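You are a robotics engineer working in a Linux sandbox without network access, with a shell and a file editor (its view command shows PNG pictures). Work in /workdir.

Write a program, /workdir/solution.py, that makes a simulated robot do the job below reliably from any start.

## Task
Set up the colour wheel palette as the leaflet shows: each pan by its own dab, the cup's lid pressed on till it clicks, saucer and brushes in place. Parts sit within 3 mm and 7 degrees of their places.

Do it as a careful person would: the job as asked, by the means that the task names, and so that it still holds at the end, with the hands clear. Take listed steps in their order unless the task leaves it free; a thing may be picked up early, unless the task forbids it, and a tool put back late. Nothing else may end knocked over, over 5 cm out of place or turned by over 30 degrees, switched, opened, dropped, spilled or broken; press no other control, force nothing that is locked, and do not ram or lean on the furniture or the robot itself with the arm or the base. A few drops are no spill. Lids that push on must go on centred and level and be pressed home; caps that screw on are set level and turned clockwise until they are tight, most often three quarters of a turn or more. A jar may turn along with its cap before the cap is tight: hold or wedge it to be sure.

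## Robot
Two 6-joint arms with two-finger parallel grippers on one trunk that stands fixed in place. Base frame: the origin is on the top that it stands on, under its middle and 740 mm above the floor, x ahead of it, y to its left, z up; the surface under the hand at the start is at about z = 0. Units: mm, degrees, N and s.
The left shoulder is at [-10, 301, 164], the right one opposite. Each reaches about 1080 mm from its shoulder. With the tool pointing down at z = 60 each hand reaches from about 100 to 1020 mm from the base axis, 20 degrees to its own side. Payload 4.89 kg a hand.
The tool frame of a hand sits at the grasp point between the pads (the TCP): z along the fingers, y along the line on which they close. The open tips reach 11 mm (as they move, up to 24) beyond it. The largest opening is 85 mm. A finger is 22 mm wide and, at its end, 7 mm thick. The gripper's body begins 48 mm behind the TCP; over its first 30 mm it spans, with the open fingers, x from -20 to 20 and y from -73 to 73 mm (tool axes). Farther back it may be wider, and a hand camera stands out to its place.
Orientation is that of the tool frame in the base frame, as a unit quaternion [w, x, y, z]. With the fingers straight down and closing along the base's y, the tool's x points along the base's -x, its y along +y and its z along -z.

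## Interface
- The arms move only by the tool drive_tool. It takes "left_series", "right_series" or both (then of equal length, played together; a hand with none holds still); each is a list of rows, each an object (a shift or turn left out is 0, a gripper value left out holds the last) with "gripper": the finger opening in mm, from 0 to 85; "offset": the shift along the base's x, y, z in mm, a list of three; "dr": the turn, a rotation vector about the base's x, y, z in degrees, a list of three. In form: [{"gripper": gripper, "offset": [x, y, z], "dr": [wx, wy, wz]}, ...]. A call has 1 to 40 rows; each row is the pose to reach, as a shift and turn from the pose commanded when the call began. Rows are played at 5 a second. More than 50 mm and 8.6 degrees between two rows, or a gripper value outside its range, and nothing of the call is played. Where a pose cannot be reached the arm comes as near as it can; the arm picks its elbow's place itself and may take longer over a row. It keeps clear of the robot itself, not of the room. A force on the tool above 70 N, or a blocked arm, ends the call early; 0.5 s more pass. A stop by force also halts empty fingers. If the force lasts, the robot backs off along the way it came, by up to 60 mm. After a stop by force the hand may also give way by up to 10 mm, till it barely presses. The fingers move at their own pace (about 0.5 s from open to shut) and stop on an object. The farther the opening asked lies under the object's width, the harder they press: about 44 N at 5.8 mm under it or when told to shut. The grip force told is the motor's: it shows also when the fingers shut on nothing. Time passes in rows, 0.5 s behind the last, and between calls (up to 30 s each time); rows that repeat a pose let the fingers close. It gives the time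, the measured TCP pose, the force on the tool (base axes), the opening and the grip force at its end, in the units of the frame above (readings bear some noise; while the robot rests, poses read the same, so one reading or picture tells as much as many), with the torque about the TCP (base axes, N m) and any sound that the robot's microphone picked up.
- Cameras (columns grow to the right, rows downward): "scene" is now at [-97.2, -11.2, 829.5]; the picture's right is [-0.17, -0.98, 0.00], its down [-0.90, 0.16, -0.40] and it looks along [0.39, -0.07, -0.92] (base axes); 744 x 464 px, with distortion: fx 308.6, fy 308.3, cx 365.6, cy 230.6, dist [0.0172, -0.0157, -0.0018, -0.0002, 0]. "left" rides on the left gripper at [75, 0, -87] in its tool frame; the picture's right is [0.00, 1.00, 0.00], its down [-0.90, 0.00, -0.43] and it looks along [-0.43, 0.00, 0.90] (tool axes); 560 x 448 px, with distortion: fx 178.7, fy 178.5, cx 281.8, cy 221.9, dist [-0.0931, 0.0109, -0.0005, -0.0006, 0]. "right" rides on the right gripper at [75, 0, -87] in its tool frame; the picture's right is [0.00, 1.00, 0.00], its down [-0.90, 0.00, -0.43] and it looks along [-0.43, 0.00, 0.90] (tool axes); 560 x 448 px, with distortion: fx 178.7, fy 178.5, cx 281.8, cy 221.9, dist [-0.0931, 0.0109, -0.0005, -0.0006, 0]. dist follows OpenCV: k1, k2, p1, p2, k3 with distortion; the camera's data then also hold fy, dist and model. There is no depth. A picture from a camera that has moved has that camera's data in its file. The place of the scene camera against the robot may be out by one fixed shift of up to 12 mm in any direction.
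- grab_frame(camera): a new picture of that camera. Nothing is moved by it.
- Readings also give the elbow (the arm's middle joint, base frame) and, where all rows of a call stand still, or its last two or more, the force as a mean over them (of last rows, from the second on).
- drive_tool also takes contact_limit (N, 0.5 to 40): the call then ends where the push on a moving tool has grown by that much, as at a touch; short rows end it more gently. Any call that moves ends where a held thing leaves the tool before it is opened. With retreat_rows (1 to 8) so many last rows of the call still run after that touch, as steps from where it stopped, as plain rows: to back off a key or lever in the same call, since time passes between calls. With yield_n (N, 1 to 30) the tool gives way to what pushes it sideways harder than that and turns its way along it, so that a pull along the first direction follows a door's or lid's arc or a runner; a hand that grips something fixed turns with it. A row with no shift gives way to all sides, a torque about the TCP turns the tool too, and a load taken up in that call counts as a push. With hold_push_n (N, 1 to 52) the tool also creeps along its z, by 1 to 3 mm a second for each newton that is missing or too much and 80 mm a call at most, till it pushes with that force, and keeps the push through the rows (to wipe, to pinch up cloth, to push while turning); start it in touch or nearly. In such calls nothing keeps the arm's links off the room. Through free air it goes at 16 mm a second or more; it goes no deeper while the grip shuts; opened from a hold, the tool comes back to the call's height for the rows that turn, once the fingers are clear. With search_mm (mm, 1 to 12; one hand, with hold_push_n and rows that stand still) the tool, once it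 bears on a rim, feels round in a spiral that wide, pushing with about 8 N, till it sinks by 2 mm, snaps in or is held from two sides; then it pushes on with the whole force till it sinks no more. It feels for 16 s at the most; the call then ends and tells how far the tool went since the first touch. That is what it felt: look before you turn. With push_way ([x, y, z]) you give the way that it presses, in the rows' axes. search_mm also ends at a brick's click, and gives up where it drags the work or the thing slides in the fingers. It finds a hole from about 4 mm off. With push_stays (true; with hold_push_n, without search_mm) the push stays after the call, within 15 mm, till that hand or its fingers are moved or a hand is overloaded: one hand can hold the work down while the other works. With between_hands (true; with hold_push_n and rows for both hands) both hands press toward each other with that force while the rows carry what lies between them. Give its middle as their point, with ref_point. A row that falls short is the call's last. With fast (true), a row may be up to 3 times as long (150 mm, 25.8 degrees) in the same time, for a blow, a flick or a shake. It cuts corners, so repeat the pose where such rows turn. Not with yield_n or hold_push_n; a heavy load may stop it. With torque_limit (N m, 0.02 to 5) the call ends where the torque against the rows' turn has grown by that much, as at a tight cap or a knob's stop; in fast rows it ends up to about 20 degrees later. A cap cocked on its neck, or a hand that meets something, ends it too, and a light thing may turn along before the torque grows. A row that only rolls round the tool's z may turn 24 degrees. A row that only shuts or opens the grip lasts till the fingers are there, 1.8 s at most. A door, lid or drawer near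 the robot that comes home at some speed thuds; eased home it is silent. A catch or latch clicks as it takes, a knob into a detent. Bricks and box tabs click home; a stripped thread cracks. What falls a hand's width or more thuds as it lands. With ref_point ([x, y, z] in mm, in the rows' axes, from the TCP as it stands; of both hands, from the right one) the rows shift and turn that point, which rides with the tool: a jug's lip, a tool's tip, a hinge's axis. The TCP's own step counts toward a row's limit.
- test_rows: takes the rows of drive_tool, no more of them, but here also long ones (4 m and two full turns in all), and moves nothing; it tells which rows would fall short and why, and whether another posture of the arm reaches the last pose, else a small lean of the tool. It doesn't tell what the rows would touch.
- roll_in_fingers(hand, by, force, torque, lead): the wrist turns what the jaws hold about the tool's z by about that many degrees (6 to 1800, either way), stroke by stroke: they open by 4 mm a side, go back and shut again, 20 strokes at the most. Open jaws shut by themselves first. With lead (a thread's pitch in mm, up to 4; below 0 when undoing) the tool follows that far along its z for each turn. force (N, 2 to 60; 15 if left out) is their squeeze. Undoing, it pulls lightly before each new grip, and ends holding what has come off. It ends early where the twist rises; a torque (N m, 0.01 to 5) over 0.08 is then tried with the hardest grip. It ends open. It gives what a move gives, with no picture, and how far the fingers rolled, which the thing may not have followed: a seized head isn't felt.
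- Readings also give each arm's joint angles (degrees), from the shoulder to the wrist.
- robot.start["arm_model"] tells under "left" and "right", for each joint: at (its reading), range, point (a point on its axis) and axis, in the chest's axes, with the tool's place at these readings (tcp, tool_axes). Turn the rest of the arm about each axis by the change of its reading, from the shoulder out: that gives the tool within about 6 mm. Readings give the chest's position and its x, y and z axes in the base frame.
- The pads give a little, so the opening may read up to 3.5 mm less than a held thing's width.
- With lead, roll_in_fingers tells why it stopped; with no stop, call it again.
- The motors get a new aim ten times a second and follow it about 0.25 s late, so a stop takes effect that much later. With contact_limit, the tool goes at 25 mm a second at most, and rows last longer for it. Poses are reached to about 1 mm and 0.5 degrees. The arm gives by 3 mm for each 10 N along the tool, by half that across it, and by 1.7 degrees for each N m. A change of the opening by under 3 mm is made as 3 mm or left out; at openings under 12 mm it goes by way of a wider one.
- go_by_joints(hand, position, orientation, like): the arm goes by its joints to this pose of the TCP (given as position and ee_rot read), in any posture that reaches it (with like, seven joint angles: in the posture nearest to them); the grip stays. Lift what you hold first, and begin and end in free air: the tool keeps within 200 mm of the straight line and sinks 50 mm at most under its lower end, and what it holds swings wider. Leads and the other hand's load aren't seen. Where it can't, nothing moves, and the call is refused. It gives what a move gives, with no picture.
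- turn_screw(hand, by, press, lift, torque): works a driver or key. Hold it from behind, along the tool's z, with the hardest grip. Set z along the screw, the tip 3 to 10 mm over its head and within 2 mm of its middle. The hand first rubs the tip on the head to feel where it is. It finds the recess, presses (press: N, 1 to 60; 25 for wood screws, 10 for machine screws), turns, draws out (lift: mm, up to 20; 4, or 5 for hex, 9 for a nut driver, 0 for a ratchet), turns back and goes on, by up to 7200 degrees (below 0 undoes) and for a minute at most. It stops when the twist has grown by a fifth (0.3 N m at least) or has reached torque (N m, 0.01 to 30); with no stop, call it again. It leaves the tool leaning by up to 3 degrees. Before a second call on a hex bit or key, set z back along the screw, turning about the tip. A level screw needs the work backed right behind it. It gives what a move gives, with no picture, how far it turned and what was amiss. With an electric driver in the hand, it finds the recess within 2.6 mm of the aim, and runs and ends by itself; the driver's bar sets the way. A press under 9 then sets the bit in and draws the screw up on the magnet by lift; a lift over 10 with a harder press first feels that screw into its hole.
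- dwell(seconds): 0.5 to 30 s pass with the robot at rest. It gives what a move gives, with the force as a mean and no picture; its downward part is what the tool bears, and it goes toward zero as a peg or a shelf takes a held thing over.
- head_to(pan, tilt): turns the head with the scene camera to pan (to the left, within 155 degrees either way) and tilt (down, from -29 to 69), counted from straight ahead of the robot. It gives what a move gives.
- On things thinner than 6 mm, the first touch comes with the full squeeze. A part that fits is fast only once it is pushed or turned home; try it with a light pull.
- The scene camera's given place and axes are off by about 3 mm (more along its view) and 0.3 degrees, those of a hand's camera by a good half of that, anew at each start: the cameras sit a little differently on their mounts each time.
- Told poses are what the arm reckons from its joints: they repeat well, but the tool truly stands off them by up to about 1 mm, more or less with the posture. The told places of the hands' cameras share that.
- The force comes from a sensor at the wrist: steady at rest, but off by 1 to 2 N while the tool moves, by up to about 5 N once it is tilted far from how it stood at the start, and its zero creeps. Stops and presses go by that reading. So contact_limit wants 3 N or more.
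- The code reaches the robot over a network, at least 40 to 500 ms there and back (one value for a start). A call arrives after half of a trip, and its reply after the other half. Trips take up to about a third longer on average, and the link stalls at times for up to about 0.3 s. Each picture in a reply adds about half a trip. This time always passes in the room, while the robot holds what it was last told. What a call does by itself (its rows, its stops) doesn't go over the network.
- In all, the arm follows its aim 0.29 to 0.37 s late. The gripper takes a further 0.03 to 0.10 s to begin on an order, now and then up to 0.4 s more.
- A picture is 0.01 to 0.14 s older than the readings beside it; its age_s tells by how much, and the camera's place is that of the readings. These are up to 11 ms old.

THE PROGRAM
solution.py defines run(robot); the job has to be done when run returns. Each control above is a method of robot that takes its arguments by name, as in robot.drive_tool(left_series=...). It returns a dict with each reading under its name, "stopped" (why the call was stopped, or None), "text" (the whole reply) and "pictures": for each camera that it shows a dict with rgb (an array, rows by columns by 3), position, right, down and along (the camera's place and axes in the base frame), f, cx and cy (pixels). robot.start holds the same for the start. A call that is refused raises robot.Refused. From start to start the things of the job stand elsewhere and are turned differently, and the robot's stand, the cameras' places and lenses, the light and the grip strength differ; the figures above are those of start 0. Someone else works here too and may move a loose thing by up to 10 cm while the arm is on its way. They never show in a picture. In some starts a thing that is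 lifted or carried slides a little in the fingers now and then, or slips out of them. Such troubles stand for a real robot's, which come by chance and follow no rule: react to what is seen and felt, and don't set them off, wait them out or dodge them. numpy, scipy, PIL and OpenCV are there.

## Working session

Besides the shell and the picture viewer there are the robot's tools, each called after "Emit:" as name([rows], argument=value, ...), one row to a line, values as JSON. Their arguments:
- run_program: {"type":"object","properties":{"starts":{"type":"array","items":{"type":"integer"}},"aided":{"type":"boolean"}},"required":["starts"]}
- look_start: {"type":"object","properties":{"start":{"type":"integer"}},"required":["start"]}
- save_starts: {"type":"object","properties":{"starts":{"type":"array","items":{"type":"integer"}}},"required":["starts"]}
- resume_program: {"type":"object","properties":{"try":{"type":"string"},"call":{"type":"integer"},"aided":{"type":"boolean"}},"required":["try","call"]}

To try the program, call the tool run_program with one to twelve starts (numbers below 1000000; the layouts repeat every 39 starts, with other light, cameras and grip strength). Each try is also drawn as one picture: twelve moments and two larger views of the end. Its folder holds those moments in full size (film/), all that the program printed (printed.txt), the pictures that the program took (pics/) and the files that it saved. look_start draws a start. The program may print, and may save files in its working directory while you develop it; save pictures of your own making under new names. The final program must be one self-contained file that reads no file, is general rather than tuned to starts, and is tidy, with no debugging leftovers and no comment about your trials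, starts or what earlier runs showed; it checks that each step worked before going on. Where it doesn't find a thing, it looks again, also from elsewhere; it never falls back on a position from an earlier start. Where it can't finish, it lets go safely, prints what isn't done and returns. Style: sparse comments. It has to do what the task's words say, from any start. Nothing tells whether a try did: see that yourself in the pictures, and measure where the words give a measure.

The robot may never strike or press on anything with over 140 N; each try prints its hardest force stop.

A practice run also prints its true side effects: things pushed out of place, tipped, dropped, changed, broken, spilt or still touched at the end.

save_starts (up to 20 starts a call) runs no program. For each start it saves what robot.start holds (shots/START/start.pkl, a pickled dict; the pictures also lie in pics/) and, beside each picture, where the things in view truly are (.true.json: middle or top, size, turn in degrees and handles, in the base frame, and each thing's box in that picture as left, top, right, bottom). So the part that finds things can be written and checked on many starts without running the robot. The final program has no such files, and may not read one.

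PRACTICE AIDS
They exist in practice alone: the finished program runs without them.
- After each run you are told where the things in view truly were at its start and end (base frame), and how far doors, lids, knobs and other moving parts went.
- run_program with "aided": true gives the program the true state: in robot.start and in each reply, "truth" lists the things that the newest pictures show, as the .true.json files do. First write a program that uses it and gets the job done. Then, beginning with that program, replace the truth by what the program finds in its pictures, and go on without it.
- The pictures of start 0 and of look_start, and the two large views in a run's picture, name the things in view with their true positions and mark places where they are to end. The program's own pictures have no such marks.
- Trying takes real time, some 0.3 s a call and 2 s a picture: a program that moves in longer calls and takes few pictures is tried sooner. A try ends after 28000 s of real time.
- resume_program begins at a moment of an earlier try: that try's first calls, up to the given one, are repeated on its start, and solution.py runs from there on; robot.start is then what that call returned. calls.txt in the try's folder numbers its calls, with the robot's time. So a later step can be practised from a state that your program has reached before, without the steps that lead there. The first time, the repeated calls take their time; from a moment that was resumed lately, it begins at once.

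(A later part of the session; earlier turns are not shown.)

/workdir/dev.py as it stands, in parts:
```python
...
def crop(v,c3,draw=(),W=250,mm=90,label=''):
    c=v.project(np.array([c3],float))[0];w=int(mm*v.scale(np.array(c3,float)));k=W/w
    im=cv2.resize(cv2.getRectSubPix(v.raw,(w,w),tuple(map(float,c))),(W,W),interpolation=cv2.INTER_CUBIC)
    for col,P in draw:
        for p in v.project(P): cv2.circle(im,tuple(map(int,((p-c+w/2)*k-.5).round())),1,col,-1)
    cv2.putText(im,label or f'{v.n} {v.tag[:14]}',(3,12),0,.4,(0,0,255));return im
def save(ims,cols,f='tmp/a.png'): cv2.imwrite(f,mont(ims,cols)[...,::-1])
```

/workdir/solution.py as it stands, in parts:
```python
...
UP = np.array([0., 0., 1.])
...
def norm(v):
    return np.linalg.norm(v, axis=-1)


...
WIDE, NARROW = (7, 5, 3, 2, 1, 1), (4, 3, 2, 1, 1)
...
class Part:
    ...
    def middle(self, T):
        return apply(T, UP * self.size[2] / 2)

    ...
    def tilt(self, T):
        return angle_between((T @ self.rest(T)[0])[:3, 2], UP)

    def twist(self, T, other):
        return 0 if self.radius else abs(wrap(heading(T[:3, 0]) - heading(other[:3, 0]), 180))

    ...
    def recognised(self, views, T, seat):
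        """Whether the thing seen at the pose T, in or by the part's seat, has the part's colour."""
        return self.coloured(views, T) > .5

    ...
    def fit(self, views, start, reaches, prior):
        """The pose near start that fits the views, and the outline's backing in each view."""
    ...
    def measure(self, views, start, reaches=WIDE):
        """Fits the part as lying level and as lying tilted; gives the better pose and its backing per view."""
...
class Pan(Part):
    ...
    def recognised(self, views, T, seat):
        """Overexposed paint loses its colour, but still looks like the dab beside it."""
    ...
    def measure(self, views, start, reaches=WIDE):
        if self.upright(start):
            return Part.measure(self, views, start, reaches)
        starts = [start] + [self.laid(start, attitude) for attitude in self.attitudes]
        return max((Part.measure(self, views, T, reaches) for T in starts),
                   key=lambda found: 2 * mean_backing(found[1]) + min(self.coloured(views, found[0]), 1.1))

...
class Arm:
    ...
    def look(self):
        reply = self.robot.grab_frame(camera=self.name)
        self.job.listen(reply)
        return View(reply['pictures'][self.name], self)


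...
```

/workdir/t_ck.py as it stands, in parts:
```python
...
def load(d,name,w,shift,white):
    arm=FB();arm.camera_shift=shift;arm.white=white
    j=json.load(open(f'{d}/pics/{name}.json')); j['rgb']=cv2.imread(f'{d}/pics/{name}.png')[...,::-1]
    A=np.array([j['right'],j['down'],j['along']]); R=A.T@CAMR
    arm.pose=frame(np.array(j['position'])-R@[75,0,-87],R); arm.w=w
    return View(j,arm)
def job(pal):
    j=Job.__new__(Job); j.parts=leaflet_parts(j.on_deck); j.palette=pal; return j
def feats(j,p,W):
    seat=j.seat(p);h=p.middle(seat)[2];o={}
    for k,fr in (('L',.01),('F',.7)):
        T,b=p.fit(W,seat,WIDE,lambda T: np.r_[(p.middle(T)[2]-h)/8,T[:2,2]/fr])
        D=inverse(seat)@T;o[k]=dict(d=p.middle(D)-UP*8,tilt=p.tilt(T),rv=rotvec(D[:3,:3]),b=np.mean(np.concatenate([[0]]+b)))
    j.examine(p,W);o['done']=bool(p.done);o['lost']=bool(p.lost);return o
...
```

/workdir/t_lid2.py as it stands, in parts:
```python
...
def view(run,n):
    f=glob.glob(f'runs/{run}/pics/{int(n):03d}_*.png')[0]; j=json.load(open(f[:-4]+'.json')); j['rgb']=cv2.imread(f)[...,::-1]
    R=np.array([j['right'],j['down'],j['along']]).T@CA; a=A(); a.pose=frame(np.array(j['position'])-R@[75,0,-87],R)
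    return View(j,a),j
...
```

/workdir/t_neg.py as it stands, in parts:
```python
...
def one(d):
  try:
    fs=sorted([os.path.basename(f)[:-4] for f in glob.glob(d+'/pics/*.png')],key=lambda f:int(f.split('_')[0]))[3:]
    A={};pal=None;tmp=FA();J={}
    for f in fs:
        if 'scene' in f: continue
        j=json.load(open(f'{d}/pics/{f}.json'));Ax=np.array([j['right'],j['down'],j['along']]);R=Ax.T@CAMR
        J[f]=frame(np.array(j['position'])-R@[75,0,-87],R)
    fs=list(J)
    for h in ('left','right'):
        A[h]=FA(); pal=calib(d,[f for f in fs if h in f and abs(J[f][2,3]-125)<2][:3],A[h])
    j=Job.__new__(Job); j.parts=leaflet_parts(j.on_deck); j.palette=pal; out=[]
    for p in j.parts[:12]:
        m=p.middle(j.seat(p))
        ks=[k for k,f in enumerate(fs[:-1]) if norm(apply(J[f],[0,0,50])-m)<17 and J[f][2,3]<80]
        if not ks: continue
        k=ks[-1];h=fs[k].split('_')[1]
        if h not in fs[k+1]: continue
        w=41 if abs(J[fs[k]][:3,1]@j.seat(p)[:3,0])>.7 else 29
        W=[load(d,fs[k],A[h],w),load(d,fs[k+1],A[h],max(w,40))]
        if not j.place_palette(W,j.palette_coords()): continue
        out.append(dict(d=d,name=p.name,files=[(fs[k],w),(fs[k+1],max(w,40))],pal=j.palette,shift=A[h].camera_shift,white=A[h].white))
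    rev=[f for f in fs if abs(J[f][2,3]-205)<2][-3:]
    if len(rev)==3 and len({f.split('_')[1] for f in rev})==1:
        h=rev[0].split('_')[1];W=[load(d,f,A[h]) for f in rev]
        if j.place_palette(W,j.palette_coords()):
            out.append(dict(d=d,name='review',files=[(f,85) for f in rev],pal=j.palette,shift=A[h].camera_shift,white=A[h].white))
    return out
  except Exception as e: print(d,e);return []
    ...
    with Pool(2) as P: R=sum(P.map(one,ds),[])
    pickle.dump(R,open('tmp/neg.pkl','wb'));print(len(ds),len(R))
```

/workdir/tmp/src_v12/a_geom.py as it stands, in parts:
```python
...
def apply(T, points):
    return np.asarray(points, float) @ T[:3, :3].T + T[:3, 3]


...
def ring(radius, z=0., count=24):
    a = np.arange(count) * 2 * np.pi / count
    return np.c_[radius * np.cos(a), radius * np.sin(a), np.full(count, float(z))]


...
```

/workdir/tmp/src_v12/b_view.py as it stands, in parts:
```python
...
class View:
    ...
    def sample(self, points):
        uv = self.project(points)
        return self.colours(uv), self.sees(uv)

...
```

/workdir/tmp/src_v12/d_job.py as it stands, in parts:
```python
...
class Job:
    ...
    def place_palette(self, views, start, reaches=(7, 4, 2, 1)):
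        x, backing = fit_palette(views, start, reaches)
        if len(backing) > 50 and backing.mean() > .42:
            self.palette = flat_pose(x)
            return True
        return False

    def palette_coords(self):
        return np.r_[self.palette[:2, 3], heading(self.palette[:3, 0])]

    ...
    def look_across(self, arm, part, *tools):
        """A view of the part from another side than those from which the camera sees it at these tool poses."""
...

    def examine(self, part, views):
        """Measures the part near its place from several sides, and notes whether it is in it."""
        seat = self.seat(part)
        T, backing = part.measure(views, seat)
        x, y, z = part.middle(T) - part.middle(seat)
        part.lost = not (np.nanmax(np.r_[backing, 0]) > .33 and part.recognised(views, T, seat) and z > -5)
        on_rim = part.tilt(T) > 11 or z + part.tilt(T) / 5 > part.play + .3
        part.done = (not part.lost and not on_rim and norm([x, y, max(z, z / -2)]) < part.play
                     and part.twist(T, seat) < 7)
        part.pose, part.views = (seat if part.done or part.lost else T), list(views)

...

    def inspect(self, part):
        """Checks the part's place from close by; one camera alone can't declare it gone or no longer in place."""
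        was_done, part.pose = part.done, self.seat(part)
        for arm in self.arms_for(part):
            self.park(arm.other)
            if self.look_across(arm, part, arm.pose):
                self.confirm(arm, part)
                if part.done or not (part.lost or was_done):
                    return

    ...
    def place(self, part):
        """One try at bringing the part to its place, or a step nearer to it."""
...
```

```bash
cd /workdir && sed -e 's/for p in j.parts\[:12\]:/for p in [q for q in j.parts if q.name=="saucer"]:/' -e 's/w=41 if .*/w=55/' -e 's/tmp\/neg.pkl/tmp\/neg_s.pkl/' -e 's/J\[f\]\[2,3\]<80/J[f][2,3]<90/' t_neg.py > t_neg_s.py && OMP_NUM_THREADS=1 python3 t_neg_s.py && cat > t_ck4.py <<'E'
from t_ck import *
R=[]
for e in pickle.load(open('tmp/neg_s.pkl','rb')):
    if e['name']!='saucer': continue
    W=[load(e['d'],f,w,e['shift'],e['white']) for f,w in e['files']];j=job(e['pal']);p=[q for q in j.parts if q.name=='saucer'][0]
    o=feats(j,p,W);R.append(o)
    s=o['F']['d'][2]-1+o['F']['tilt']/5
    if s>2 or not o['done'] or norm(o['F']['d'][:2])>1.8: print(e['d'],e['files'],o['L']['d']-UP,round(o['L']['b'],2),o['F']['d']-UP,round(o['F']['tilt']),round(o['F']['b'],2),o['done'])
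q=[0,5,50,95,100]
print(len(R),'z',np.percentile([o['F']['d'][2]-1 for o in R],q),'tilt',np.percentile([o['F']['tilt'] for o in R],q),'xy',np.percentile([norm(o['F']['d'][:2]) for o in R],q))
E
python3 t_ck4.py
python3 - <<'E'
p='src/d_job.py';s=open(p).read()
old=s[s.index("    def examine(self, part, views):"):s.index("    def inspect(self, part):")]
new='''    def on_rim(self, part, T):
        rise = (part.middle(T) - part.middle(self.seat(part)))[2]
        return part.tilt(T) > 11 or rise + part.tilt(T) / 5 > part.play + .3

    def may_be_cocked(self, part, views):
        """Whether the views can also be read as the part leaning on the rim of its well."""
        seat = self.seat(part)
        T, _ = part.fit(views, seat, WIDE, lambda T: np.r_[(part.middle(T) - part.middle(seat))[2] / 8, T[:2, 2] / .7])
        return self.on_rim(part, T)

    def examine(self, part, views):
        """Measures the part near its place from several sides, and notes whether it is in it."""
        seat = self.seat(part)
        T, backing = part.measure(views, seat)
        x, y, z = part.middle(T) - part.middle(seat)
        part.lost = not (np.nanmax(np.r_[backing, 0]) > .33 and part.recognised(views, T, seat) and z > -5)
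        part.done = (not part.lost and not self.on_rim(part, T) and norm([x, y, max(z, z / -2)]) < part.play
                     and part.twist(T, seat) < 7)
        part.pose, part.views = (seat if part.done or part.lost else T), list(views)

    def confirm(self, arm, part):
        """Checks from two sides, and in doubt from a third, that the part is in its place."""
        views = [arm.look()]
        for _ in range(2):
            part.pose = self.seat(part)
            views += self.look_across(arm, part, *(view.tool for view in views))
            self.place_palette(views, self.palette_coords())
            self.examine(part, views)
            if part.done and not (isinstance(part, Pan) and self.may_be_cocked(part, views)):
                return

'''
open(p,'w').write(s.replace(old,new))
E
./build.sh; diff tmp/solution_v12.py solution.py; awk 'length>120' solution.py
```

```text
60 120
runs/064_start27314 [('520_right', 55), ('523_right', 55)] [-0.49  0.42  2.15] 0.47 [-1.09  0.47  0.99] 6 0.62 True
runs/066_start31237 [('568_right', 55), ('571_right', 55)] [ 1.08 -0.73  2.03] 0.5 [ 0.9  -0.93  1.68] 3 0.51 True
runs/070_start42900 [('541_right', 55), ('544_right', 55)] [-1.14 -0.08  3.92] 0.35 [-0.88 -0.07  3.28] 4 0.36 False
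runs/070_start42907 [('582_right', 55), ('586_right', 55)] [0.43 0.05 2.45] 0.5 [-0.83 -1.    0.59] 8 0.56 True
60 z [-1.75 -0.99  0.07  1.14  3.28] tilt [0.16 0.63 2.   5.07 8.03] xy [0.19 0.24 0.75 1.3  1.49]
1654a1655,1664
>     def on_rim(self, part, T):
>         rise = (part.middle(T) - part.middle(self.seat(part)))[2]
>         return part.tilt(T) > 11 or rise + part.tilt(T) / 5 > part.play + .3
> 
>     def may_be_cocked(self, part, views):
>         """Whether the views can also be read as the part leaning on the rim of its well."""
>         seat = self.seat(part)
>         T, _ = part.fit(views, seat, WIDE, lambda T: np.r_[(part.middle(T) - part.middle(seat))[2] / 8, T[:2, 2] / .7])
>         return self.on_rim(part, T)
> 
1661,1662c1671
<         on_rim = part.tilt(T) > 11 or z + part.tilt(T) / 5 > part.play + .3
<         part.done = (not part.lost and not on_rim and norm([x, y, max(z, z / -2)]) < part.play
---
>         part.done = (not part.lost and not self.on_rim(part, T) and norm([x, y, max(z, z / -2)]) < part.play
1674c1683
<             if part.done:
---
>             if part.done and not (isinstance(part, Pan) and self.may_be_cocked(part, views)):
```

```bash
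cd /workdir && cat > t_ck5.py <<'E'
from t_ck import *
import os
E=pickle.load(open('tmp/neg_s.pkl','rb'));ims=[]
for key in ('070_start42900','070_start42907','064_start27314','066_start31237','070_start42911'):
    e=[e for e in E if e['name']=='saucer' and e['d'].endswith(key)][0];j=job(e['pal']);p=[q for q in j.parts if q.name=='saucer'][0];seat=j.seat(p)
    n0=int(e['files'][0][0].split('_')[0]);W=[];h=e['files'][0][0].split('_')[1]
    for f in sorted(glob.glob(e['d']+f'/pics/*_{h}.png'),key=lambda f:int(os.path.basename(f).split('_')[0])):
        f=os.path.basename(f)[:-4];n=int(f.split('_')[0])
        if n<n0: continue
        v=load(e['d'],f,55 if n<n0+9 else 20,e['shift'],e['white']);v.raw=v.rgb.clip(0,255).astype(np.uint8)
        if v.sample(apply(seat,ring(24,18)))[1].mean()>.8 and norm(v.origin-seat[:3,3])<330: v.f=f;W.append(v)
    W=W[:6]
    for v in W:
        j.place_palette([v],j.palette_coords());seat=j.seat(p)
        ims.append(crop(v,p.middle(seat),[((255,0,0),apply(seat,ring(24,18,20)))],W=220,mm=80,label=f'{key[-5:]} {v.f}'))
    ims+=[ims[0]*0]*(6-len(W))
save(ims,6,'tmp/m.png')
E
python3 t_ck5.py
```

```text
(no output)
```

View /workdir/tmp/m.png

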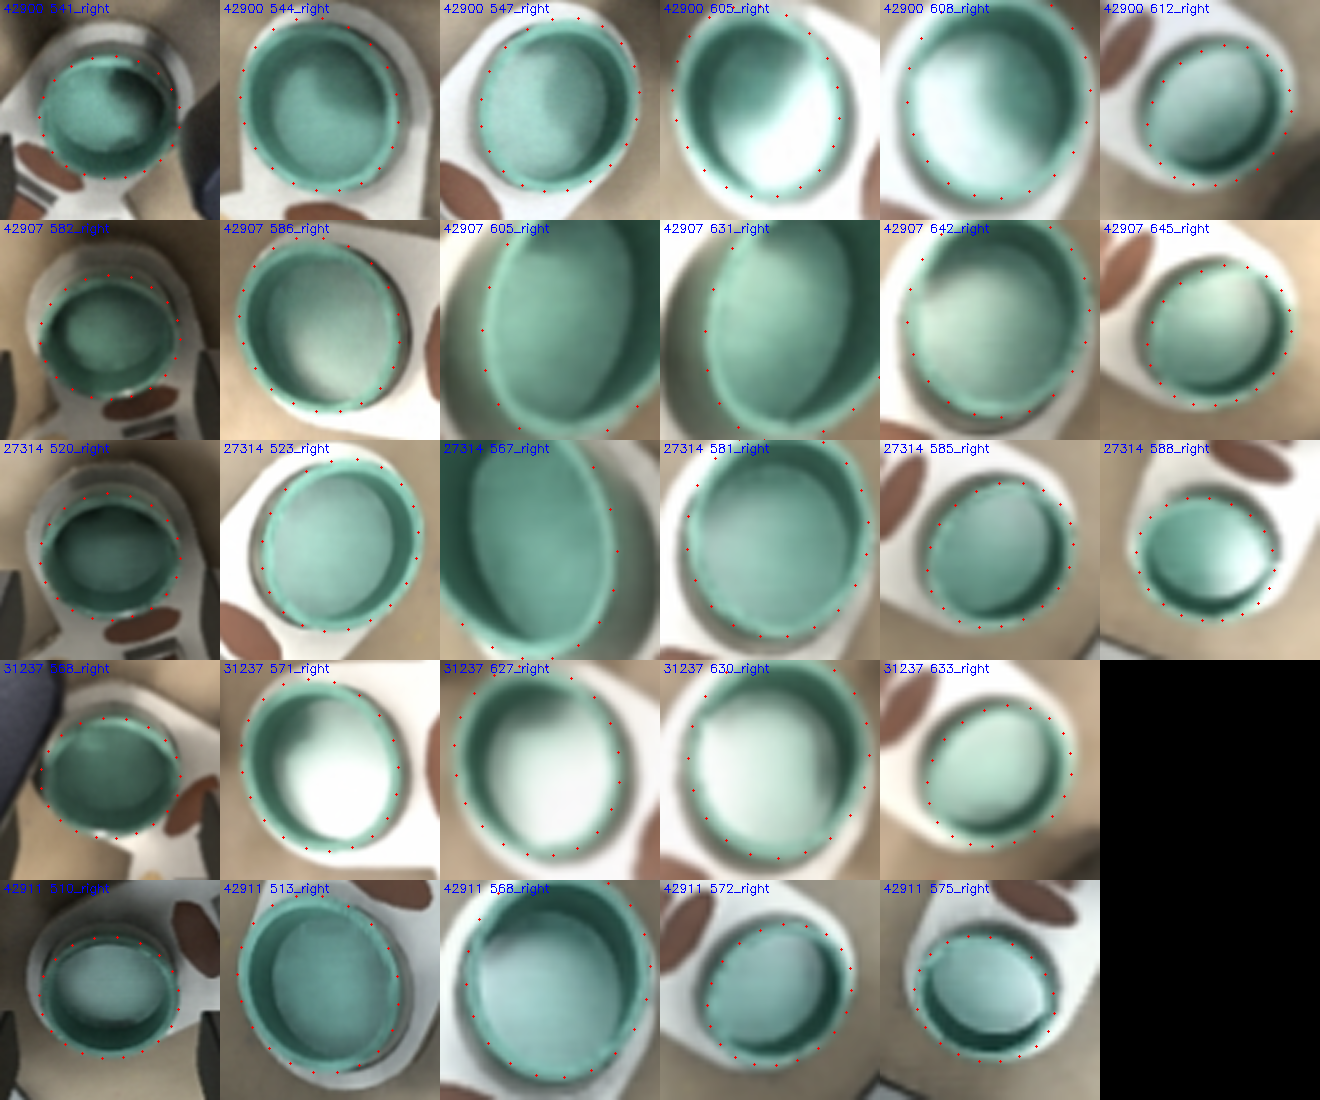

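```bash
cd /workdir && cp solution.py tmp/solution_v13.py && md5sum solution.py && tail -8 solution.py
```

```text
8e09e600100d0ccc192c9afbde4af31c  solution.py
            self.attempt(arm.name + ' hand', self.park, arm)


def run(robot):
    job = Job(robot)
    job.attempt('stopped', job.work)
    undone = [part.name for part in job.parts if not part.done]
    print('Not done: ' + ', '.join(undone) if undone else 'Everything is in its place.')
```

Emit:
run_program(starts=[42923,46801,46804,46808,46810,46815,46817,46822,46825,46829,46833,46838], aided=false)

```text
start 42923: the program ran to its end; ended at 970 s after 612 calls; force stops 0; side effects: none; picture: runs/072_start42923/film.png
truly, at the start (base frame, mm): colour wheel palette middle [311.0, -19.0, 18.0], turned -90.0 degrees; blue paint pan middle [195.0, 349.0, 14.0], turned -71.0 degrees; orange paint pan middle [203.0, 284.0, 14.0], turned -68.0 degrees; black paint pan middle [175.0, 221.0, 12.0], turned -22.0 degrees; green paint pan middle [284.0, 363.0, 14.0], turned -148.0 degrees; pink paint pan middle [258.0, 273.0, 14.0], turned 133.0 degrees; grey paint pan middle [286.0, 200.0, 14.0], turned 0.0 degrees; red paint pan middle [204.0, -218.0, 14.0], turned 59.0 degrees; teal paint pan middle [217.0, -320.0, 14.0], turned -12.0 degrees; brown paint pan middle [217.0, -371.0, 14.0], turned 162.0 degrees; yellow paint pan middle [267.0, -241.0, 14.0], turned 109.0 degrees; purple paint pan middle [315.0, -313.0, 14.0], turned 146.0 degrees; beige paint pan middle [321.0, -428.0, 13.0], turned 52.0 degrees; wash brush middle [362.0, -332.0, 76.0], turned -90.0 degrees; quill brush middle [362.0, -394.0, 76.0], turned -90.0 degrees; water cup middle [349.0, 216.0, 28.0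], turned 13.0 degrees
truly, at the end (base frame, mm): colour wheel palette middle [308.0, -16.0, 18.0], turned -91.0 degrees; blue paint pan middle [246.0, -62.0, 17.0], turned 29.0 degrees; orange paint pan middle [369.0, -65.0, 17.0], turned -31.0 degrees; black paint pan middle [345.0, 34.0, 17.0], turned 59.0 degrees; green paint pan middle [246.0, 10.0, 17.0], turned 149.0 degrees; pink paint pan middle [307.0, -99.0, 17.0], turned 89.0 degrees; grey paint pan middle [372.0, 8.0, 17.0], turned 28.0 degrees; red paint pan middle [342.0, -90.0, 17.0], turned -61.0 degrees; teal paint pan middle [237.0, -25.0, 17.0], turned -1.0 degrees; brown paint pan middle [310.0, 45.0, 17.0], turned -91.0 degrees; yellow paint pan middle [380.0, -29.0, 17.0], turned 179.0 degrees; purple paint pan middle [271.0, -89.0, 17.0], turned -121.0 degrees; beige paint pan middle [274.0, 36.0, 17.0], turned 119.0 degrees; wash brush middle [339.0, -152.0, 79.0], turned -81.0 degrees; quill brush middle [272.0, -150.0, 79.0], turned -41.0 degrees; water cup middle [308.0, -27.0, 31.0], turned 22.0 degrees
green pan: it does not go in
Everything is in its place.

start 46801: the program ran to its end; ended at 754 s after 558 calls; force stops 0; side effects: none; picture: runs/072_start46801/film.png
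truly, at the start (base frame, mm): colour wheel palette middle [302.0, -20.0, 18.0], turned -90.0 degrees; blue paint pan middle [207.0, 335.0, 14.0], turned 179.0 degrees; orange paint pan middle [188.0, 265.0, 14.0], turned 178.0 degrees; black paint pan middle [184.0, 213.0, 14.0], turned -28.0 degrees; green paint pan middle [257.0, 345.0, 14.0], turned 170.0 degrees; pink paint pan middle [300.0, 277.0, 14.0], turned 126.0 degrees; grey paint pan middle [248.0, 164.0, 11.0], turned -6.0 degrees; red paint pan middle [181.0, -208.0, 12.0], turned -81.0 degrees; teal paint pan middle [175.0, -315.0, 12.0], turned -138.0 degrees; brown paint pan middle [184.0, -418.0, 14.0], turned -80.0 degrees; yellow paint pan middle [324.0, -236.0, 14.0], turned 44.0 degrees; purple paint pan middle [287.0, -320.0, 14.0], turned -9.0 degrees; beige paint pan middle [307.0, -439.0, 11.0], turned -24.0 degrees; wash brush middle [362.0, -332.0, 76.0], turned -90.0 degrees; quill brush middle [362.0, -394.0, 76.0], turned -90.0 degrees; water cup middle [411.0, 231.0, 27.0], turned -64.0 degrees
truly, at the end (base frame, mm): colour wheel palette middle [300.0, -22.0, 18.0], turned -90.0 degrees; blue paint pan middle [238.0, -70.0, 17.0], turned 30.0 degrees; orange paint pan middle [363.0, -70.0, 17.0], turned 150.0 degrees; black paint pan middle [337.0, 28.0, 17.0], turned -120.0 degrees; green paint pan middle [238.0, 2.0, 17.0], turned 150.0 degrees; pink paint pan middle [300.0, -106.0, 17.0], turned 90.0 degrees; grey paint pan middle [362.0, 2.0, 17.0], turned 30.0 degrees; red paint pan middle [336.0, -96.0, 17.0], turned -60.0 degrees; teal paint pan middle [228.0, -34.0, 17.0], turned -180.0 degrees; brown paint pan middle [300.0, 39.0, 17.0], turned -90.0 degrees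; yellow paint pan middle [372.0, -34.0, 17.0], turned 0.0 degrees; purple paint pan middle [264.0, -96.0, 17.0], turned 60.0 degrees; beige paint pan middle [265.0, 29.0, 17.0], turned -60.0 degrees; wash brush middle [334.0, -158.0, 79.0], turned -99.0 degrees; quill brush middle [267.0, -158.0, 79.0], turned -40.0 degrees; water cup middle [300.0, -34.0, 31.0], turned -56.0 degrees
Everything is in its place.

start 46804: the program ran to its end; ended at 885 s after 549 calls; force stops 0; side effects: none; picture: runs/072_start46804/film.png
truly, at the start (base frame, mm): colour wheel palette middle [309.0, -87.0, 18.0], turned -88.0 degrees; blue paint pan middle [221.0, 339.0, 12.0], turned 97.0 degrees; orange paint pan middle [185.0, 247.0, 14.0], turned -132.0 degrees; black paint pan middle [179.0, 176.0, 14.0], turned 69.0 degrees; green paint pan middle [280.0, 290.0, 14.0], turned -16.0 degrees; pink paint pan middle [332.0, 191.0, 14.0], turned 93.0 degrees; grey paint pan middle [324.0, 134.0, 14.0], turned -80.0 degrees; red paint pan middle [244.0, -346.0, 14.0], turned -102.0 degrees; teal paint pan middle [233.0, -410.0, 14.0], turned -121.0 degrees; brown paint pan middle [211.0, -482.0, 14.0], turned 130.0 degrees; yellow paint pan middle [300.0, -333.0, 14.0], turned 20.0 degrees; purple paint pan middle [293.0, -385.0, 14.0], turned 0.0 degrees; beige paint pan middle [303.0, -452.0, 14.0], turned 19.0 degrees; wash brush middle [369.0, -385.0, 76.0], turned -81.0 degrees; quill brush middle [378.0, -446.0, 76.0], turned -81.0 degrees; water cup middle [382.0, 117.0, 28.0], turned 7.0 degrees
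truly, at the end (base frame, mm): colour wheel palette middle [309.0, -87.0, 18.0], turned -88.0 degrees; blue paint pan middle [248.0, -136.0, 17.0], turned -148.0 degrees; orange paint pan middle [373.0, -133.0, 17.0], turned 152.0 degrees; black paint pan middle [343.0, -35.0, 17.0], turned 62.0 degrees; green paint pan middle [246.0, -65.0, 17.0], turned -28.0 degrees; pink paint pan middle [311.0, -171.0, 17.0], turned 92.0 degrees; grey paint pan middle [370.0, -60.0, 17.0], turned -148.0 degrees; red paint pan middle [347.0, -160.0, 17.0], turned -57.0 degrees; teal paint pan middle [238.0, -101.0, 17.0], turned 2.0 degrees; brown paint pan middle [306.0, -27.0, 17.0], turned -88.0 degrees; yellow paint pan middle [381.0, -97.0, 17.0], turned 2.0 degrees; purple paint pan middle [275.0, -162.0, 17.0], turned -118.0 degrees; beige paint pan middle [271.0, -38.0, 17.0], turned -57.0 degrees; wash brush middle [347.0, -221.0, 79.0], turned -89.0 degrees; quill brush middle [281.0, -224.0, 79.0], turned -89.0 degrees; water cup middle [309.0, -98.0, 31.0], turned -1.0 degrees
beige pan: the hand stopped short of the grip
Everything is in its place.

start 46808: the program ran to its end; ended at 846 s after 589 calls; force stops 0; side effects: none; picture: runs/072_start46808/film.png
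truly, at the start (base frame, mm): colour wheel palette middle [302.0, -70.0, 18.0], turned -90.0 degrees; blue paint pan middle [188.0, 337.0, 14.0], turned 142.0 degrees; orange paint pan middle [191.0, 275.0, 14.0], turned 139.0 degrees; black paint pan middle [209.0, 111.0, 8.0], turned 0.0 degrees; green paint pan middle [270.0, 333.0, 14.0], turned 78.0 degrees; pink paint pan middle [274.0, 276.0, 14.0], turned -161.0 degrees; grey paint pan middle [265.0, 204.0, 14.0], turned 38.0 degrees; red paint pan middle [217.0, -311.0, 14.0], turned -19.0 degrees; teal paint pan middle [198.0, -370.0, 14.0], turned -12.0 degrees; brown paint pan middle [173.0, -469.0, 14.0], turned 50.0 degrees; yellow paint pan middle [268.0, -303.0, 14.0], turned -8.0 degrees; purple paint pan middle [268.0, -371.0, 14.0], turned -9.0 degrees; beige paint pan middle [282.0, -474.0, 14.0], turned 44.0 degrees; wash brush middle [343.0, -383.0, 76.0], turned -90.0 degrees; quill brush middle [343.0, -445.0, 76.0], turned -90.0 degrees; water cup middle [390.0, 224.0, 28.0], turned 127.0 degrees
truly, at the end (base frame, mm): colour wheel palette middle [301.0, -73.0, 18.0], turned -90.0 degrees; blue paint pan middle [238.0, -120.0, 17.0], turned -151.0 degrees; orange paint pan middle [363.0, -120.0, 17.0], turned 150.0 degrees; black paint pan middle [338.0, -22.0, 17.0], turned -121.0 degrees; green paint pan middle [239.0, -48.0, 17.0], turned -31.0 degrees; pink paint pan middle [300.0, -156.0, 17.0], turned 90.0 degrees; grey paint pan middle [364.0, -48.0, 17.0], turned 30.0 degrees; red paint pan middle [337.0, -147.0, 17.0], turned -60.0 degrees; teal paint pan middle [230.0, -84.0, 17.0], turned 0.0 degrees; brown paint pan middle [302.0, -12.0, 17.0], turned -91.0 degrees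; yellow paint pan middle [373.0, -85.0, 17.0], turned 0.0 degrees; purple paint pan middle [265.0, -146.0, 17.0], turned 60.0 degrees; beige paint pan middle [266.0, -21.0, 17.0], turned -60.0 degrees; wash brush middle [334.0, -208.0, 79.0], turned -81.0 degrees; quill brush middle [267.0, -208.0, 79.0], turned -80.0 degrees; water cup middle [301.0, -85.0, 31.0], turned 136.0 degrees
Everything is in its place.

start 46810: the program ran to its end; ended at 895 s after 537 calls; force stops 0; side effects: none; picture: runs/072_start46810/film.png
truly, at the start (base frame, mm): colour wheel palette middle [318.0, -27.0, 18.0], turned -89.0 degrees; blue paint pan middle [226.0, 383.0, 14.0], turned -165.0 degrees; orange paint pan middle [237.0, 289.0, 14.0], turned -164.0 degrees; black paint pan middle [215.0, 219.0, 14.0], turned 8.0 degrees; green paint pan middle [278.0, 366.0, 14.0], turned -149.0 degrees; pink paint pan middle [349.0, 328.0, 14.0], turned 173.0 degrees; grey paint pan middle [328.0, 245.0, 14.0], turned 33.0 degrees; red paint pan middle [214.0, -224.0, 14.0], turned -173.0 degrees; teal paint pan middle [172.0, -350.0, 11.0], turned -100.0 degrees; brown paint pan middle [214.0, -420.0, 14.0], turned 89.0 degrees; yellow paint pan middle [310.0, -237.0, 14.0], turned 93.0 degrees; purple paint pan middle [307.0, -298.0, 14.0], turned -148.0 degrees; beige paint pan middle [288.0, -417.0, 14.0], turned -142.0 degrees; wash brush middle [362.0, -332.0, 76.0], turned -90.0 degrees; quill brush middle [362.0, -394.0, 76.0], turned -90.0 degrees; water cup middle [415.0, 257.0, 26.0], turned -4.0 degrees
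truly, at the end (base frame, mm): colour wheel palette middle [314.0, -24.0, 18.0], turned -88.0 degrees; blue paint pan middle [254.0, -74.0, 17.0], turned 32.0 degrees; orange paint pan middle [378.0, -70.0, 17.0], turned 152.0 degrees; black paint pan middle [349.0, 28.0, 17.0], turned 61.0 degrees; green paint pan middle [251.0, -1.0, 17.0], turned 151.0 degrees; pink paint pan middle [317.0, -108.0, 17.0], turned 92.0 degrees; grey paint pan middle [376.0, 2.0, 17.0], turned 32.0 degrees; red paint pan middle [353.0, -97.0, 17.0], turned -58.0 degrees; teal paint pan middle [242.0, -38.0, 17.0], turned 2.0 degrees; brown paint pan middle [312.0, 36.0, 17.0], turned 92.0 degrees; yellow paint pan middle [386.0, -34.0, 17.0], turned -178.0 degrees; purple paint pan middle [281.0, -99.0, 17.0], turned -118.0 degrees; beige paint pan middle [277.0, 26.0, 17.0], turned -58.0 degrees; wash brush middle [352.0, -158.0, 79.0], turned -98.0 degrees; quill brush middle [285.0, -160.0, 79.0], turned -58.0 degrees; water cup middle [314.0, -36.0, 31.0], turned -14.0 degrees
Everything is in its place.

start 46815: the program ran to its end; ended at 997 s after 594 calls; force stops 0; side effects: none; picture: runs/072_start46815/film.png
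truly, at the start (base frame, mm): colour wheel palette middle [315.0, -137.0, 18.0], turned -86.0 degrees; blue paint pan middle [200.0, 230.0, 14.0], turned 60.0 degrees; orange paint pan middle [217.0, 180.0, 14.0], turned 2.0 degrees; black paint pan middle [217.0, 112.0, 14.0], turned 12.0 degrees; green paint pan middle [273.0, 206.0, 14.0], turned -83.0 degrees; pink paint pan middle [289.0, 158.0, 14.0], turned 98.0 degrees; grey paint pan middle [300.0, 72.0, 13.0], turned -39.0 degrees; red paint pan middle [239.0, -394.0, 14.0], turned 135.0 degrees; teal paint pan middle [250.0, -450.0, 14.0], turned -8.0 degrees; brown paint pan middle [218.0, -536.0, 14.0], turned -174.0 degrees; yellow paint pan middle [307.0, -377.0, 14.0], turned -153.0 degrees; purple paint pan middle [303.0, -442.0, 14.0], turned 3.0 degrees; beige paint pan middle [317.0, -509.0, 14.0], turned 22.0 degrees; wash brush middle [379.0, -438.0, 76.0], turned -78.0 degrees; quill brush middle [391.0, -499.0, 76.0], turned -78.0 degrees; water cup middle [362.0, 112.0, 28.0], turned -90.0 degrees
truly, at the end (base frame, mm): colour wheel palette middle [313.0, -140.0, 18.0], turned -87.0 degrees; blue paint pan middle [253.0, -190.0, 17.0], turned -147.0 degrees; orange paint pan middle [378.0, -184.0, 17.0], turned -26.0 degrees; black paint pan middle [346.0, -87.0, 17.0], turned -117.0 degrees; green paint pan middle [249.0, -119.0, 17.0], turned 153.0 degrees; pink paint pan middle [317.0, -223.0, 17.0], turned 93.0 degrees; grey paint pan middle [373.0, -112.0, 17.0], turned 33.0 degrees; red paint pan middle [353.0, -211.0, 17.0], turned 123.0 degrees; teal paint pan middle [241.0, -155.0, 17.0], turned 4.0 degrees; brown paint pan middle [309.0, -79.0, 17.0], turned 93.0 degrees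; yellow paint pan middle [385.0, -147.0, 17.0], turned -177.0 degrees; purple paint pan middle [280.0, -216.0, 17.0], turned 63.0 degrees; beige paint pan middle [274.0, -90.0, 17.0], turned -57.0 degrees; wash brush middle [353.0, -273.0, 79.0], turned -66.0 degrees; quill brush middle [287.0, -276.0, 79.0], turned -85.0 degrees; water cup middle [313.0, -151.0, 31.0], turned -97.0 degrees
teal pan: its place cannot be reached with this grip
saucer: it is not where it was
Everything is in its place.

start 46817: the program ran to its end; ended at 786 s after 528 calls; force stops 0; side effects: none; picture: runs/072_start46817/film.png
truly, at the start (base frame, mm): colour wheel palette middle [299.0, -15.0, 18.0], turned -87.0 degrees; blue paint pan middle [188.0, 329.0, 14.0], turned -21.0 degrees; orange paint pan middle [237.0, 295.0, 14.0], turned -110.0 degrees; black paint pan middle [213.0, 229.0, 14.0], turned 11.0 degrees; green paint pan middle [273.0, 367.0, 14.0], turned -130.0 degrees; pink paint pan middle [299.0, 280.0, 14.0], turned -23.0 degrees; grey paint pan middle [283.0, 228.0, 14.0], turned 3.0 degrees; red paint pan middle [189.0, -224.0, 14.0], turned 29.0 degrees; teal paint pan middle [247.0, -297.0, 14.0], turned -55.0 degrees; brown paint pan middle [212.0, -381.0, 14.0], turned 53.0 degrees; yellow paint pan middle [289.0, -222.0, 14.0], turned 97.0 degrees; purple paint pan middle [327.0, -289.0, 14.0], turned -18.0 degrees; beige paint pan middle [362.0, -418.0, 12.0], turned 137.0 degrees; wash brush middle [372.0, -312.0, 76.0], turned -86.0 degrees; quill brush middle [377.0, -373.0, 76.0], turned -86.0 degrees; water cup middle [346.0, 211.0, 28.0], turned 148.0 degrees
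truly, at the end (base frame, mm): colour wheel palette middle [299.0, -16.0, 18.0], turned -88.0 degrees; blue paint pan middle [238.0, -66.0, 17.0], turned -148.0 degrees; orange paint pan middle [363.0, -61.0, 17.0], turned 152.0 degrees; black paint pan middle [333.0, 36.0, 17.0], turned -118.0 degrees; green paint pan middle [236.0, 5.0, 17.0], turned 152.0 degrees; pink paint pan middle [302.0, -99.0, 17.0], turned -88.0 degrees; grey paint pan middle [360.0, 11.0, 17.0], turned 32.0 degrees; red paint pan middle [338.0, -89.0, 17.0], turned 122.0 degrees; teal paint pan middle [228.0, -30.0, 17.0], turned 2.0 degrees; brown paint pan middle [297.0, 44.0, 17.0], turned -88.0 degrees; yellow paint pan middle [371.0, -25.0, 17.0], turned -177.0 degrees; purple paint pan middle [265.0, -91.0, 17.0], turned 62.0 degrees; beige paint pan middle [261.0, 33.0, 17.0], turned 122.0 degrees; wash brush middle [337.0, -150.0, 79.0], turned -94.0 degrees; quill brush middle [271.0, -153.0, 79.0], turned -94.0 degrees; water cup middle [299.0, -27.0, 31.0], turned 120.0 degrees
Everything is in its place.

start 46822: the program ran to its end; ended at 768 s after 594 calls; force stops 0; side effects: none; picture: runs/072_start46822/film.png
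truly, at the start (base frame, mm): colour wheel palette middle [314.0, -77.0, 18.0], turned -88.0 degrees; blue paint pan middle [217.0, 298.0, 14.0], turned 2.0 degrees; orange paint pan middle [235.0, 226.0, 14.0], turned -122.0 degrees; black paint pan middle [217.0, 162.0, 14.0], turned 12.0 degrees; green paint pan middle [268.0, 315.0, 14.0], turned 123.0 degrees; pink paint pan middle [332.0, 207.0, 14.0], turned -123.0 degrees; grey paint pan middle [304.0, 154.0, 14.0], turned -72.0 degrees; red paint pan middle [183.0, -285.0, 14.0], turned -63.0 degrees; teal paint pan middle [206.0, -351.0, 14.0], turned -103.0 degrees; brown paint pan middle [196.0, -425.0, 14.0], turned -114.0 degrees; yellow paint pan middle [300.0, -279.0, 14.0], turned 22.0 degrees; purple paint pan middle [266.0, -381.0, 14.0], turned -87.0 degrees; beige paint pan middle [285.0, -485.0, 11.0], turned 175.0 degrees; wash brush middle [362.0, -382.0, 76.0], turned -90.0 degrees; quill brush middle [362.0, -444.0, 76.0], turned -90.0 degrees; water cup middle [374.0, 137.0, 28.0], turned -121.0 degrees
truly, at the end (base frame, mm): colour wheel palette middle [313.0, -82.0, 18.0], turned -88.0 degrees; blue paint pan middle [252.0, -132.0, 17.0], turned -148.0 degrees; orange paint pan middle [377.0, -127.0, 17.0], turned -28.0 degrees; black paint pan middle [348.0, -30.0, 17.0], turned 62.0 degrees; green paint pan middle [250.0, -59.0, 17.0], turned 152.0 degrees; pink paint pan middle [315.0, -166.0, 17.0], turned 91.0 degrees; grey paint pan middle [375.0, -56.0, 17.0], turned -149.0 degrees; red paint pan middle [351.0, -155.0, 17.0], turned 122.0 degrees; teal paint pan middle [242.0, -96.0, 17.0], turned -178.0 degrees; brown paint pan middle [311.0, -22.0, 17.0], turned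 93.0 degrees; yellow paint pan middle [385.0, -91.0, 17.0], turned 2.0 degrees; purple paint pan middle [279.0, -157.0, 17.0], turned -118.0 degrees; beige paint pan middle [276.0, -32.0, 17.0], turned -58.0 degrees; wash brush middle [350.0, -216.0, 79.0], turned -97.0 degrees; quill brush middle [284.0, -218.0, 79.0], turned -98.0 degrees; water cup middle [313.0, -93.0, 31.0], turned -129.0 degrees
orange pan: the hand stopped short of the grip
Everything is in its place.

start 46825: the program ran to its end; ended at 887 s after 616 calls; force stops 0; side effects: none; picture: runs/072_start46825/film.png
truly, at the start (base frame, mm): colour wheel palette middle [302.0, -20.0, 18.0], turned -90.0 degrees; blue paint pan middle [249.0, 367.0, 14.0], turned -40.0 degrees; orange paint pan middle [235.0, 294.0, 14.0], turned -130.0 degrees; black paint pan middle [231.0, 235.0, 14.0], turned -147.0 degrees; green paint pan middle [337.0, 390.0, 13.0], turned 80.0 degrees; pink paint pan middle [287.0, 280.0, 14.0], turned -1.0 degrees; grey paint pan middle [327.0, 170.0, 13.0], turned 89.0 degrees; red paint pan middle [176.0, -209.0, 11.0], turned -116.0 degrees; teal paint pan middle [232.0, -306.0, 14.0], turned 50.0 degrees; brown paint pan middle [234.0, -413.0, 14.0], turned -59.0 degrees; yellow paint pan middle [325.0, -231.0, 14.0], turned 120.0 degrees; purple paint pan middle [277.0, -357.0, 14.0], turned -93.0 degrees; beige paint pan middle [296.0, -435.0, 11.0], turned -168.0 degrees; wash brush middle [362.0, -332.0, 76.0], turned -90.0 degrees; quill brush middle [362.0, -394.0, 76.0], turned -90.0 degrees; water cup middle [415.0, 192.0, 26.0], turned 0.0 degrees
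truly, at the end (base frame, mm): colour wheel palette middle [302.0, -21.0, 18.0], turned -90.0 degrees; blue paint pan middle [239.0, -69.0, 17.0], turned -150.0 degrees; orange paint pan middle [364.0, -68.0, 17.0], turned 150.0 degrees; black paint pan middle [338.0, 30.0, 17.0], turned -121.0 degrees; green paint pan middle [239.0, 4.0, 17.0], turned 150.0 degrees; pink paint pan middle [302.0, -105.0, 17.0], turned -90.0 degrees; grey paint pan middle [364.0, 3.0, 17.0], turned 30.0 degrees; red paint pan middle [337.0, -95.0, 17.0], turned -60.0 degrees; teal paint pan middle [230.0, -32.0, 17.0], turned 0.0 degrees; brown paint pan middle [302.0, 40.0, 17.0], turned 90.0 degrees; yellow paint pan middle [374.0, -33.0, 17.0], turned 180.0 degrees; purple paint pan middle [265.0, -94.0, 17.0], turned -120.0 degrees; beige paint pan middle [266.0, 30.0, 17.0], turned -60.0 degrees; wash brush middle [334.0, -156.0, 79.0], turned -80.0 degrees; quill brush middle [269.0, -156.0, 79.0], turned -40.0 degrees; water cup middle [302.0, -32.0, 31.0], turned 9.0 degrees
beige pan: it is not where it was
brown pan: stopped in row 5 (right hand): the held thing left the tool; the commanded pose is now the measured one
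Everything is in its place.

start 46829: the program ran to its end; ended at 1228 s after 813 calls; force stops 0; side effects: none; picture: runs/072_start46829/film.png
truly, at the start (base frame, mm): colour wheel palette middle [300.0, -27.0, 18.0], turned -95.0 degrees; blue paint pan middle [229.0, 393.0, 12.0], turned 3.0 degrees; orange paint pan middle [199.0, 294.0, 14.0], turned -79.0 degrees; black paint pan middle [217.0, 212.0, 14.0], turned 12.0 degrees; green paint pan middle [269.0, 319.0, 14.0], turned -170.0 degrees; pink paint pan middle [279.0, 253.0, 14.0], turned 51.0 degrees; grey paint pan middle [281.0, 190.0, 14.0], turned 62.0 degrees; red paint pan middle [179.0, -231.0, 13.0], turned -155.0 degrees; teal paint pan middle [171.0, -337.0, 11.0], turned -93.0 degrees; brown paint pan middle [181.0, -435.0, 12.0], turned -72.0 degrees; yellow paint pan middle [302.0, -250.0, 14.0], turned 71.0 degrees; purple paint pan middle [324.0, -308.0, 14.0], turned 75.0 degrees; beige paint pan middle [251.0, -437.0, 12.0], turned 115.0 degrees; wash brush middle [362.0, -332.0, 76.0], turned -90.0 degrees; quill brush middle [362.0, -394.0, 76.0], turned -90.0 degrees; water cup middle [366.0, 194.0, 28.0], turned 179.0 degrees
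truly, at the end (base frame, mm): colour wheel palette middle [298.0, -27.0, 18.0], turned -95.0 degrees; blue paint pan middle [232.0, -69.0, 17.0], turned -155.0 degrees; orange paint pan middle [356.0, -79.0, 17.0], turned 145.0 degrees; black paint pan middle [338.0, 21.0, 17.0], turned 56.0 degrees; green paint pan middle [238.0, 2.0, 17.0], turned -35.0 degrees; pink paint pan middle [291.0, -110.0, 17.0], turned -95.0 degrees; grey paint pan middle [362.0, -8.0, 17.0], turned 25.0 degrees; red paint pan middle [328.0, -104.0, 17.0], turned 116.0 degrees; teal paint pan middle [226.0, -33.0, 17.0], turned -4.0 degrees; brown paint pan middle [163.0, -432.0, 8.0], turned -55.0 degrees; yellow paint pan middle [369.0, -44.0, 17.0], turned -4.0 degrees; purple paint pan middle [257.0, -98.0, 17.0], turned 55.0 degrees; beige paint pan middle [266.0, 26.0, 17.0], turned 115.0 degrees; wash brush middle [321.0, -164.0, 79.0], turned -84.0 degrees; quill brush middle [255.0, -160.0, 79.0], turned -84.0 degrees; water cup middle [296.0, -39.0, 31.0], turned -175.0 degrees
beige pan: stopped while lifting
green pan: it is not where it was
teal pan: it slipped out of the fingers
brown pan: the grip missed (29.6 mm)
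brown pan: stopped while lifting
brown pan: no grip can be reached
brown pan: no grip can be reached
brown pan: the grip missed (30.1 mm)
brown pan: no grip can be reached
brown pan: no grip can be reached
brown pan: no grip can be reached
brown pan: no grip can be reached
Not done: brown pan

start 46833: the program ran to its end; ended at 1423 s after 1145 calls; force stops 0; side effects: none; picture: runs/072_start46833/film.png
truly, at the start (base frame, mm): colour wheel palette middle [325.0, -136.0, 18.0], turned -89.0 degrees; blue paint pan middle [180.0, 293.0, 14.0], turned 121.0 degrees; orange paint pan middle [200.0, 242.0, 14.0], turned 89.0 degrees; black paint pan middle [204.0, 129.0, 14.0], turned 46.0 degrees; green paint pan middle [288.0, 290.0, 14.0], turned 173.0 degrees; pink paint pan middle [313.0, 258.0, 14.0], turned 148.0 degrees; grey paint pan middle [259.0, 141.0, 14.0], turned -4.0 degrees; red paint pan middle [182.0, -306.0, 12.0], turned 91.0 degrees; teal paint pan middle [217.0, -420.0, 14.0], turned -12.0 degrees; brown paint pan middle [195.0, -533.0, 12.0], turned 106.0 degrees; yellow paint pan middle [287.0, -352.0, 14.0], turned -8.0 degrees; purple paint pan middle [311.0, -418.0, 14.0], turned 23.0 degrees; beige paint pan middle [287.0, -488.0, 14.0], turned 11.0 degrees; wash brush middle [362.0, -432.0, 76.0], turned -90.0 degrees; quill brush middle [362.0, -494.0, 76.0], turned -90.0 degrees; water cup middle [324.0, 185.0, 28.0], turned 91.0 degrees
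truly, at the end (base frame, mm): colour wheel palette middle [328.0, -139.0, 18.0], turned -88.0 degrees; blue paint pan middle [267.0, -189.0, 17.0], turned -148.0 degrees; orange paint pan middle [391.0, -185.0, 17.0], turned -28.0 degrees; black paint pan middle [362.0, -87.0, 17.0], turned 61.0 degrees; green paint pan middle [265.0, -117.0, 17.0], turned 152.0 degrees; pink paint pan middle [330.0, -222.0, 17.0], turned -88.0 degrees; grey paint pan middle [389.0, -113.0, 17.0], turned 32.0 degrees; red paint pan middle [366.0, -212.0, 17.0], turned 122.0 degrees; teal paint pan middle [256.0, -153.0, 17.0], turned 2.0 degrees; brown paint pan middle [325.0, -78.0, 17.0], turned 92.0 degrees; yellow paint pan middle [399.0, -148.0, 17.0], turned -178.0 degrees; purple paint pan middle [294.0, -214.0, 17.0], turned 62.0 degrees; beige paint pan middle [290.0, -89.0, 17.0], turned 122.0 degrees; wash brush middle [365.0, -274.0, 79.0], turned -98.0 degrees; quill brush middle [299.0, -275.0, 79.0], turned -98.0 degrees; water cup middle [328.0, -151.0, 31.0], turned 82.0 degrees
yellow pan: stopped in row 4 (right hand): the held thing left the tool; the commanded pose is now the measured one
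yellow pan: it is not where it was
yellow pan: it is not where it was
lid: it did not click
lid: it is not where it was
lid: not found
lid: not found
cup: not found
cup: not found
cup: not found
cup: not found
Not done: cup, lid

start 46838: the program ran to its end; ended at 672 s after 535 calls; force stops 0; side effects: none; picture: runs/072_start46838/film.png
truly, at the start (base frame, mm): colour wheel palette middle [317.0, -23.0, 18.0], turned -89.0 degrees; blue paint pan middle [212.0, 391.0, 13.0], turned -138.0 degrees; orange paint pan middle [214.0, 287.0, 14.0], turned -97.0 degrees; black paint pan middle [201.0, 240.0, 14.0], turned 151.0 degrees; green paint pan middle [299.0, 381.0, 14.0], turned 46.0 degrees; pink paint pan middle [272.0, 280.0, 14.0], turned -3.0 degrees; grey paint pan middle [271.0, 198.0, 14.0], turned -40.0 degrees; red paint pan middle [215.0, -232.0, 14.0], turned -105.0 degrees; teal paint pan middle [195.0, -297.0, 14.0], turned -68.0 degrees; brown paint pan middle [212.0, -366.0, 14.0], turned -12.0 degrees; yellow paint pan middle [287.0, -252.0, 14.0], turned -8.0 degrees; purple paint pan middle [306.0, -341.0, 14.0], turned 17.0 degrees; beige paint pan middle [234.0, -433.0, 12.0], turned -157.0 degrees; wash brush middle [362.0, -332.0, 76.0], turned -90.0 degrees; quill brush middle [362.0, -394.0, 76.0], turned -90.0 degrees; water cup middle [338.0, 193.0, 28.0], turned 146.0 degrees
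truly, at the end (base frame, mm): colour wheel palette middle [317.0, -23.0, 18.0], turned -89.0 degrees; blue paint pan middle [256.0, -72.0, 17.0], turned -149.0 degrees; orange paint pan middle [381.0, -69.0, 17.0], turned 152.0 degrees; black paint pan middle [352.0, 29.0, 17.0], turned 62.0 degrees; green paint pan middle [254.0, 0.0, 17.0], turned -29.0 degrees; pink paint pan middle [319.0, -107.0, 17.0], turned -89.0 degrees; grey paint pan middle [379.0, 2.0, 17.0], turned 31.0 degrees; red paint pan middle [354.0, -96.0, 17.0], turned -58.0 degrees; teal paint pan middle [245.0, -37.0, 17.0], turned 2.0 degrees; brown paint pan middle [316.0, 37.0, 17.0], turned -88.0 degrees; yellow paint pan middle [390.0, -33.0, 17.0], turned 1.0 degrees; purple paint pan middle [283.0, -98.0, 17.0], turned 61.0 degrees; beige paint pan middle [280.0, 26.0, 17.0], turned 122.0 degrees; wash brush middle [354.0, -158.0, 79.0], turned -99.0 degrees; quill brush middle [287.0, -160.0, 79.0], turned -39.0 degrees; water cup middle [317.0, -35.0, 31.0], turned 116.0 degrees
orange pan: it is not where it was
Everything is in its place.
```

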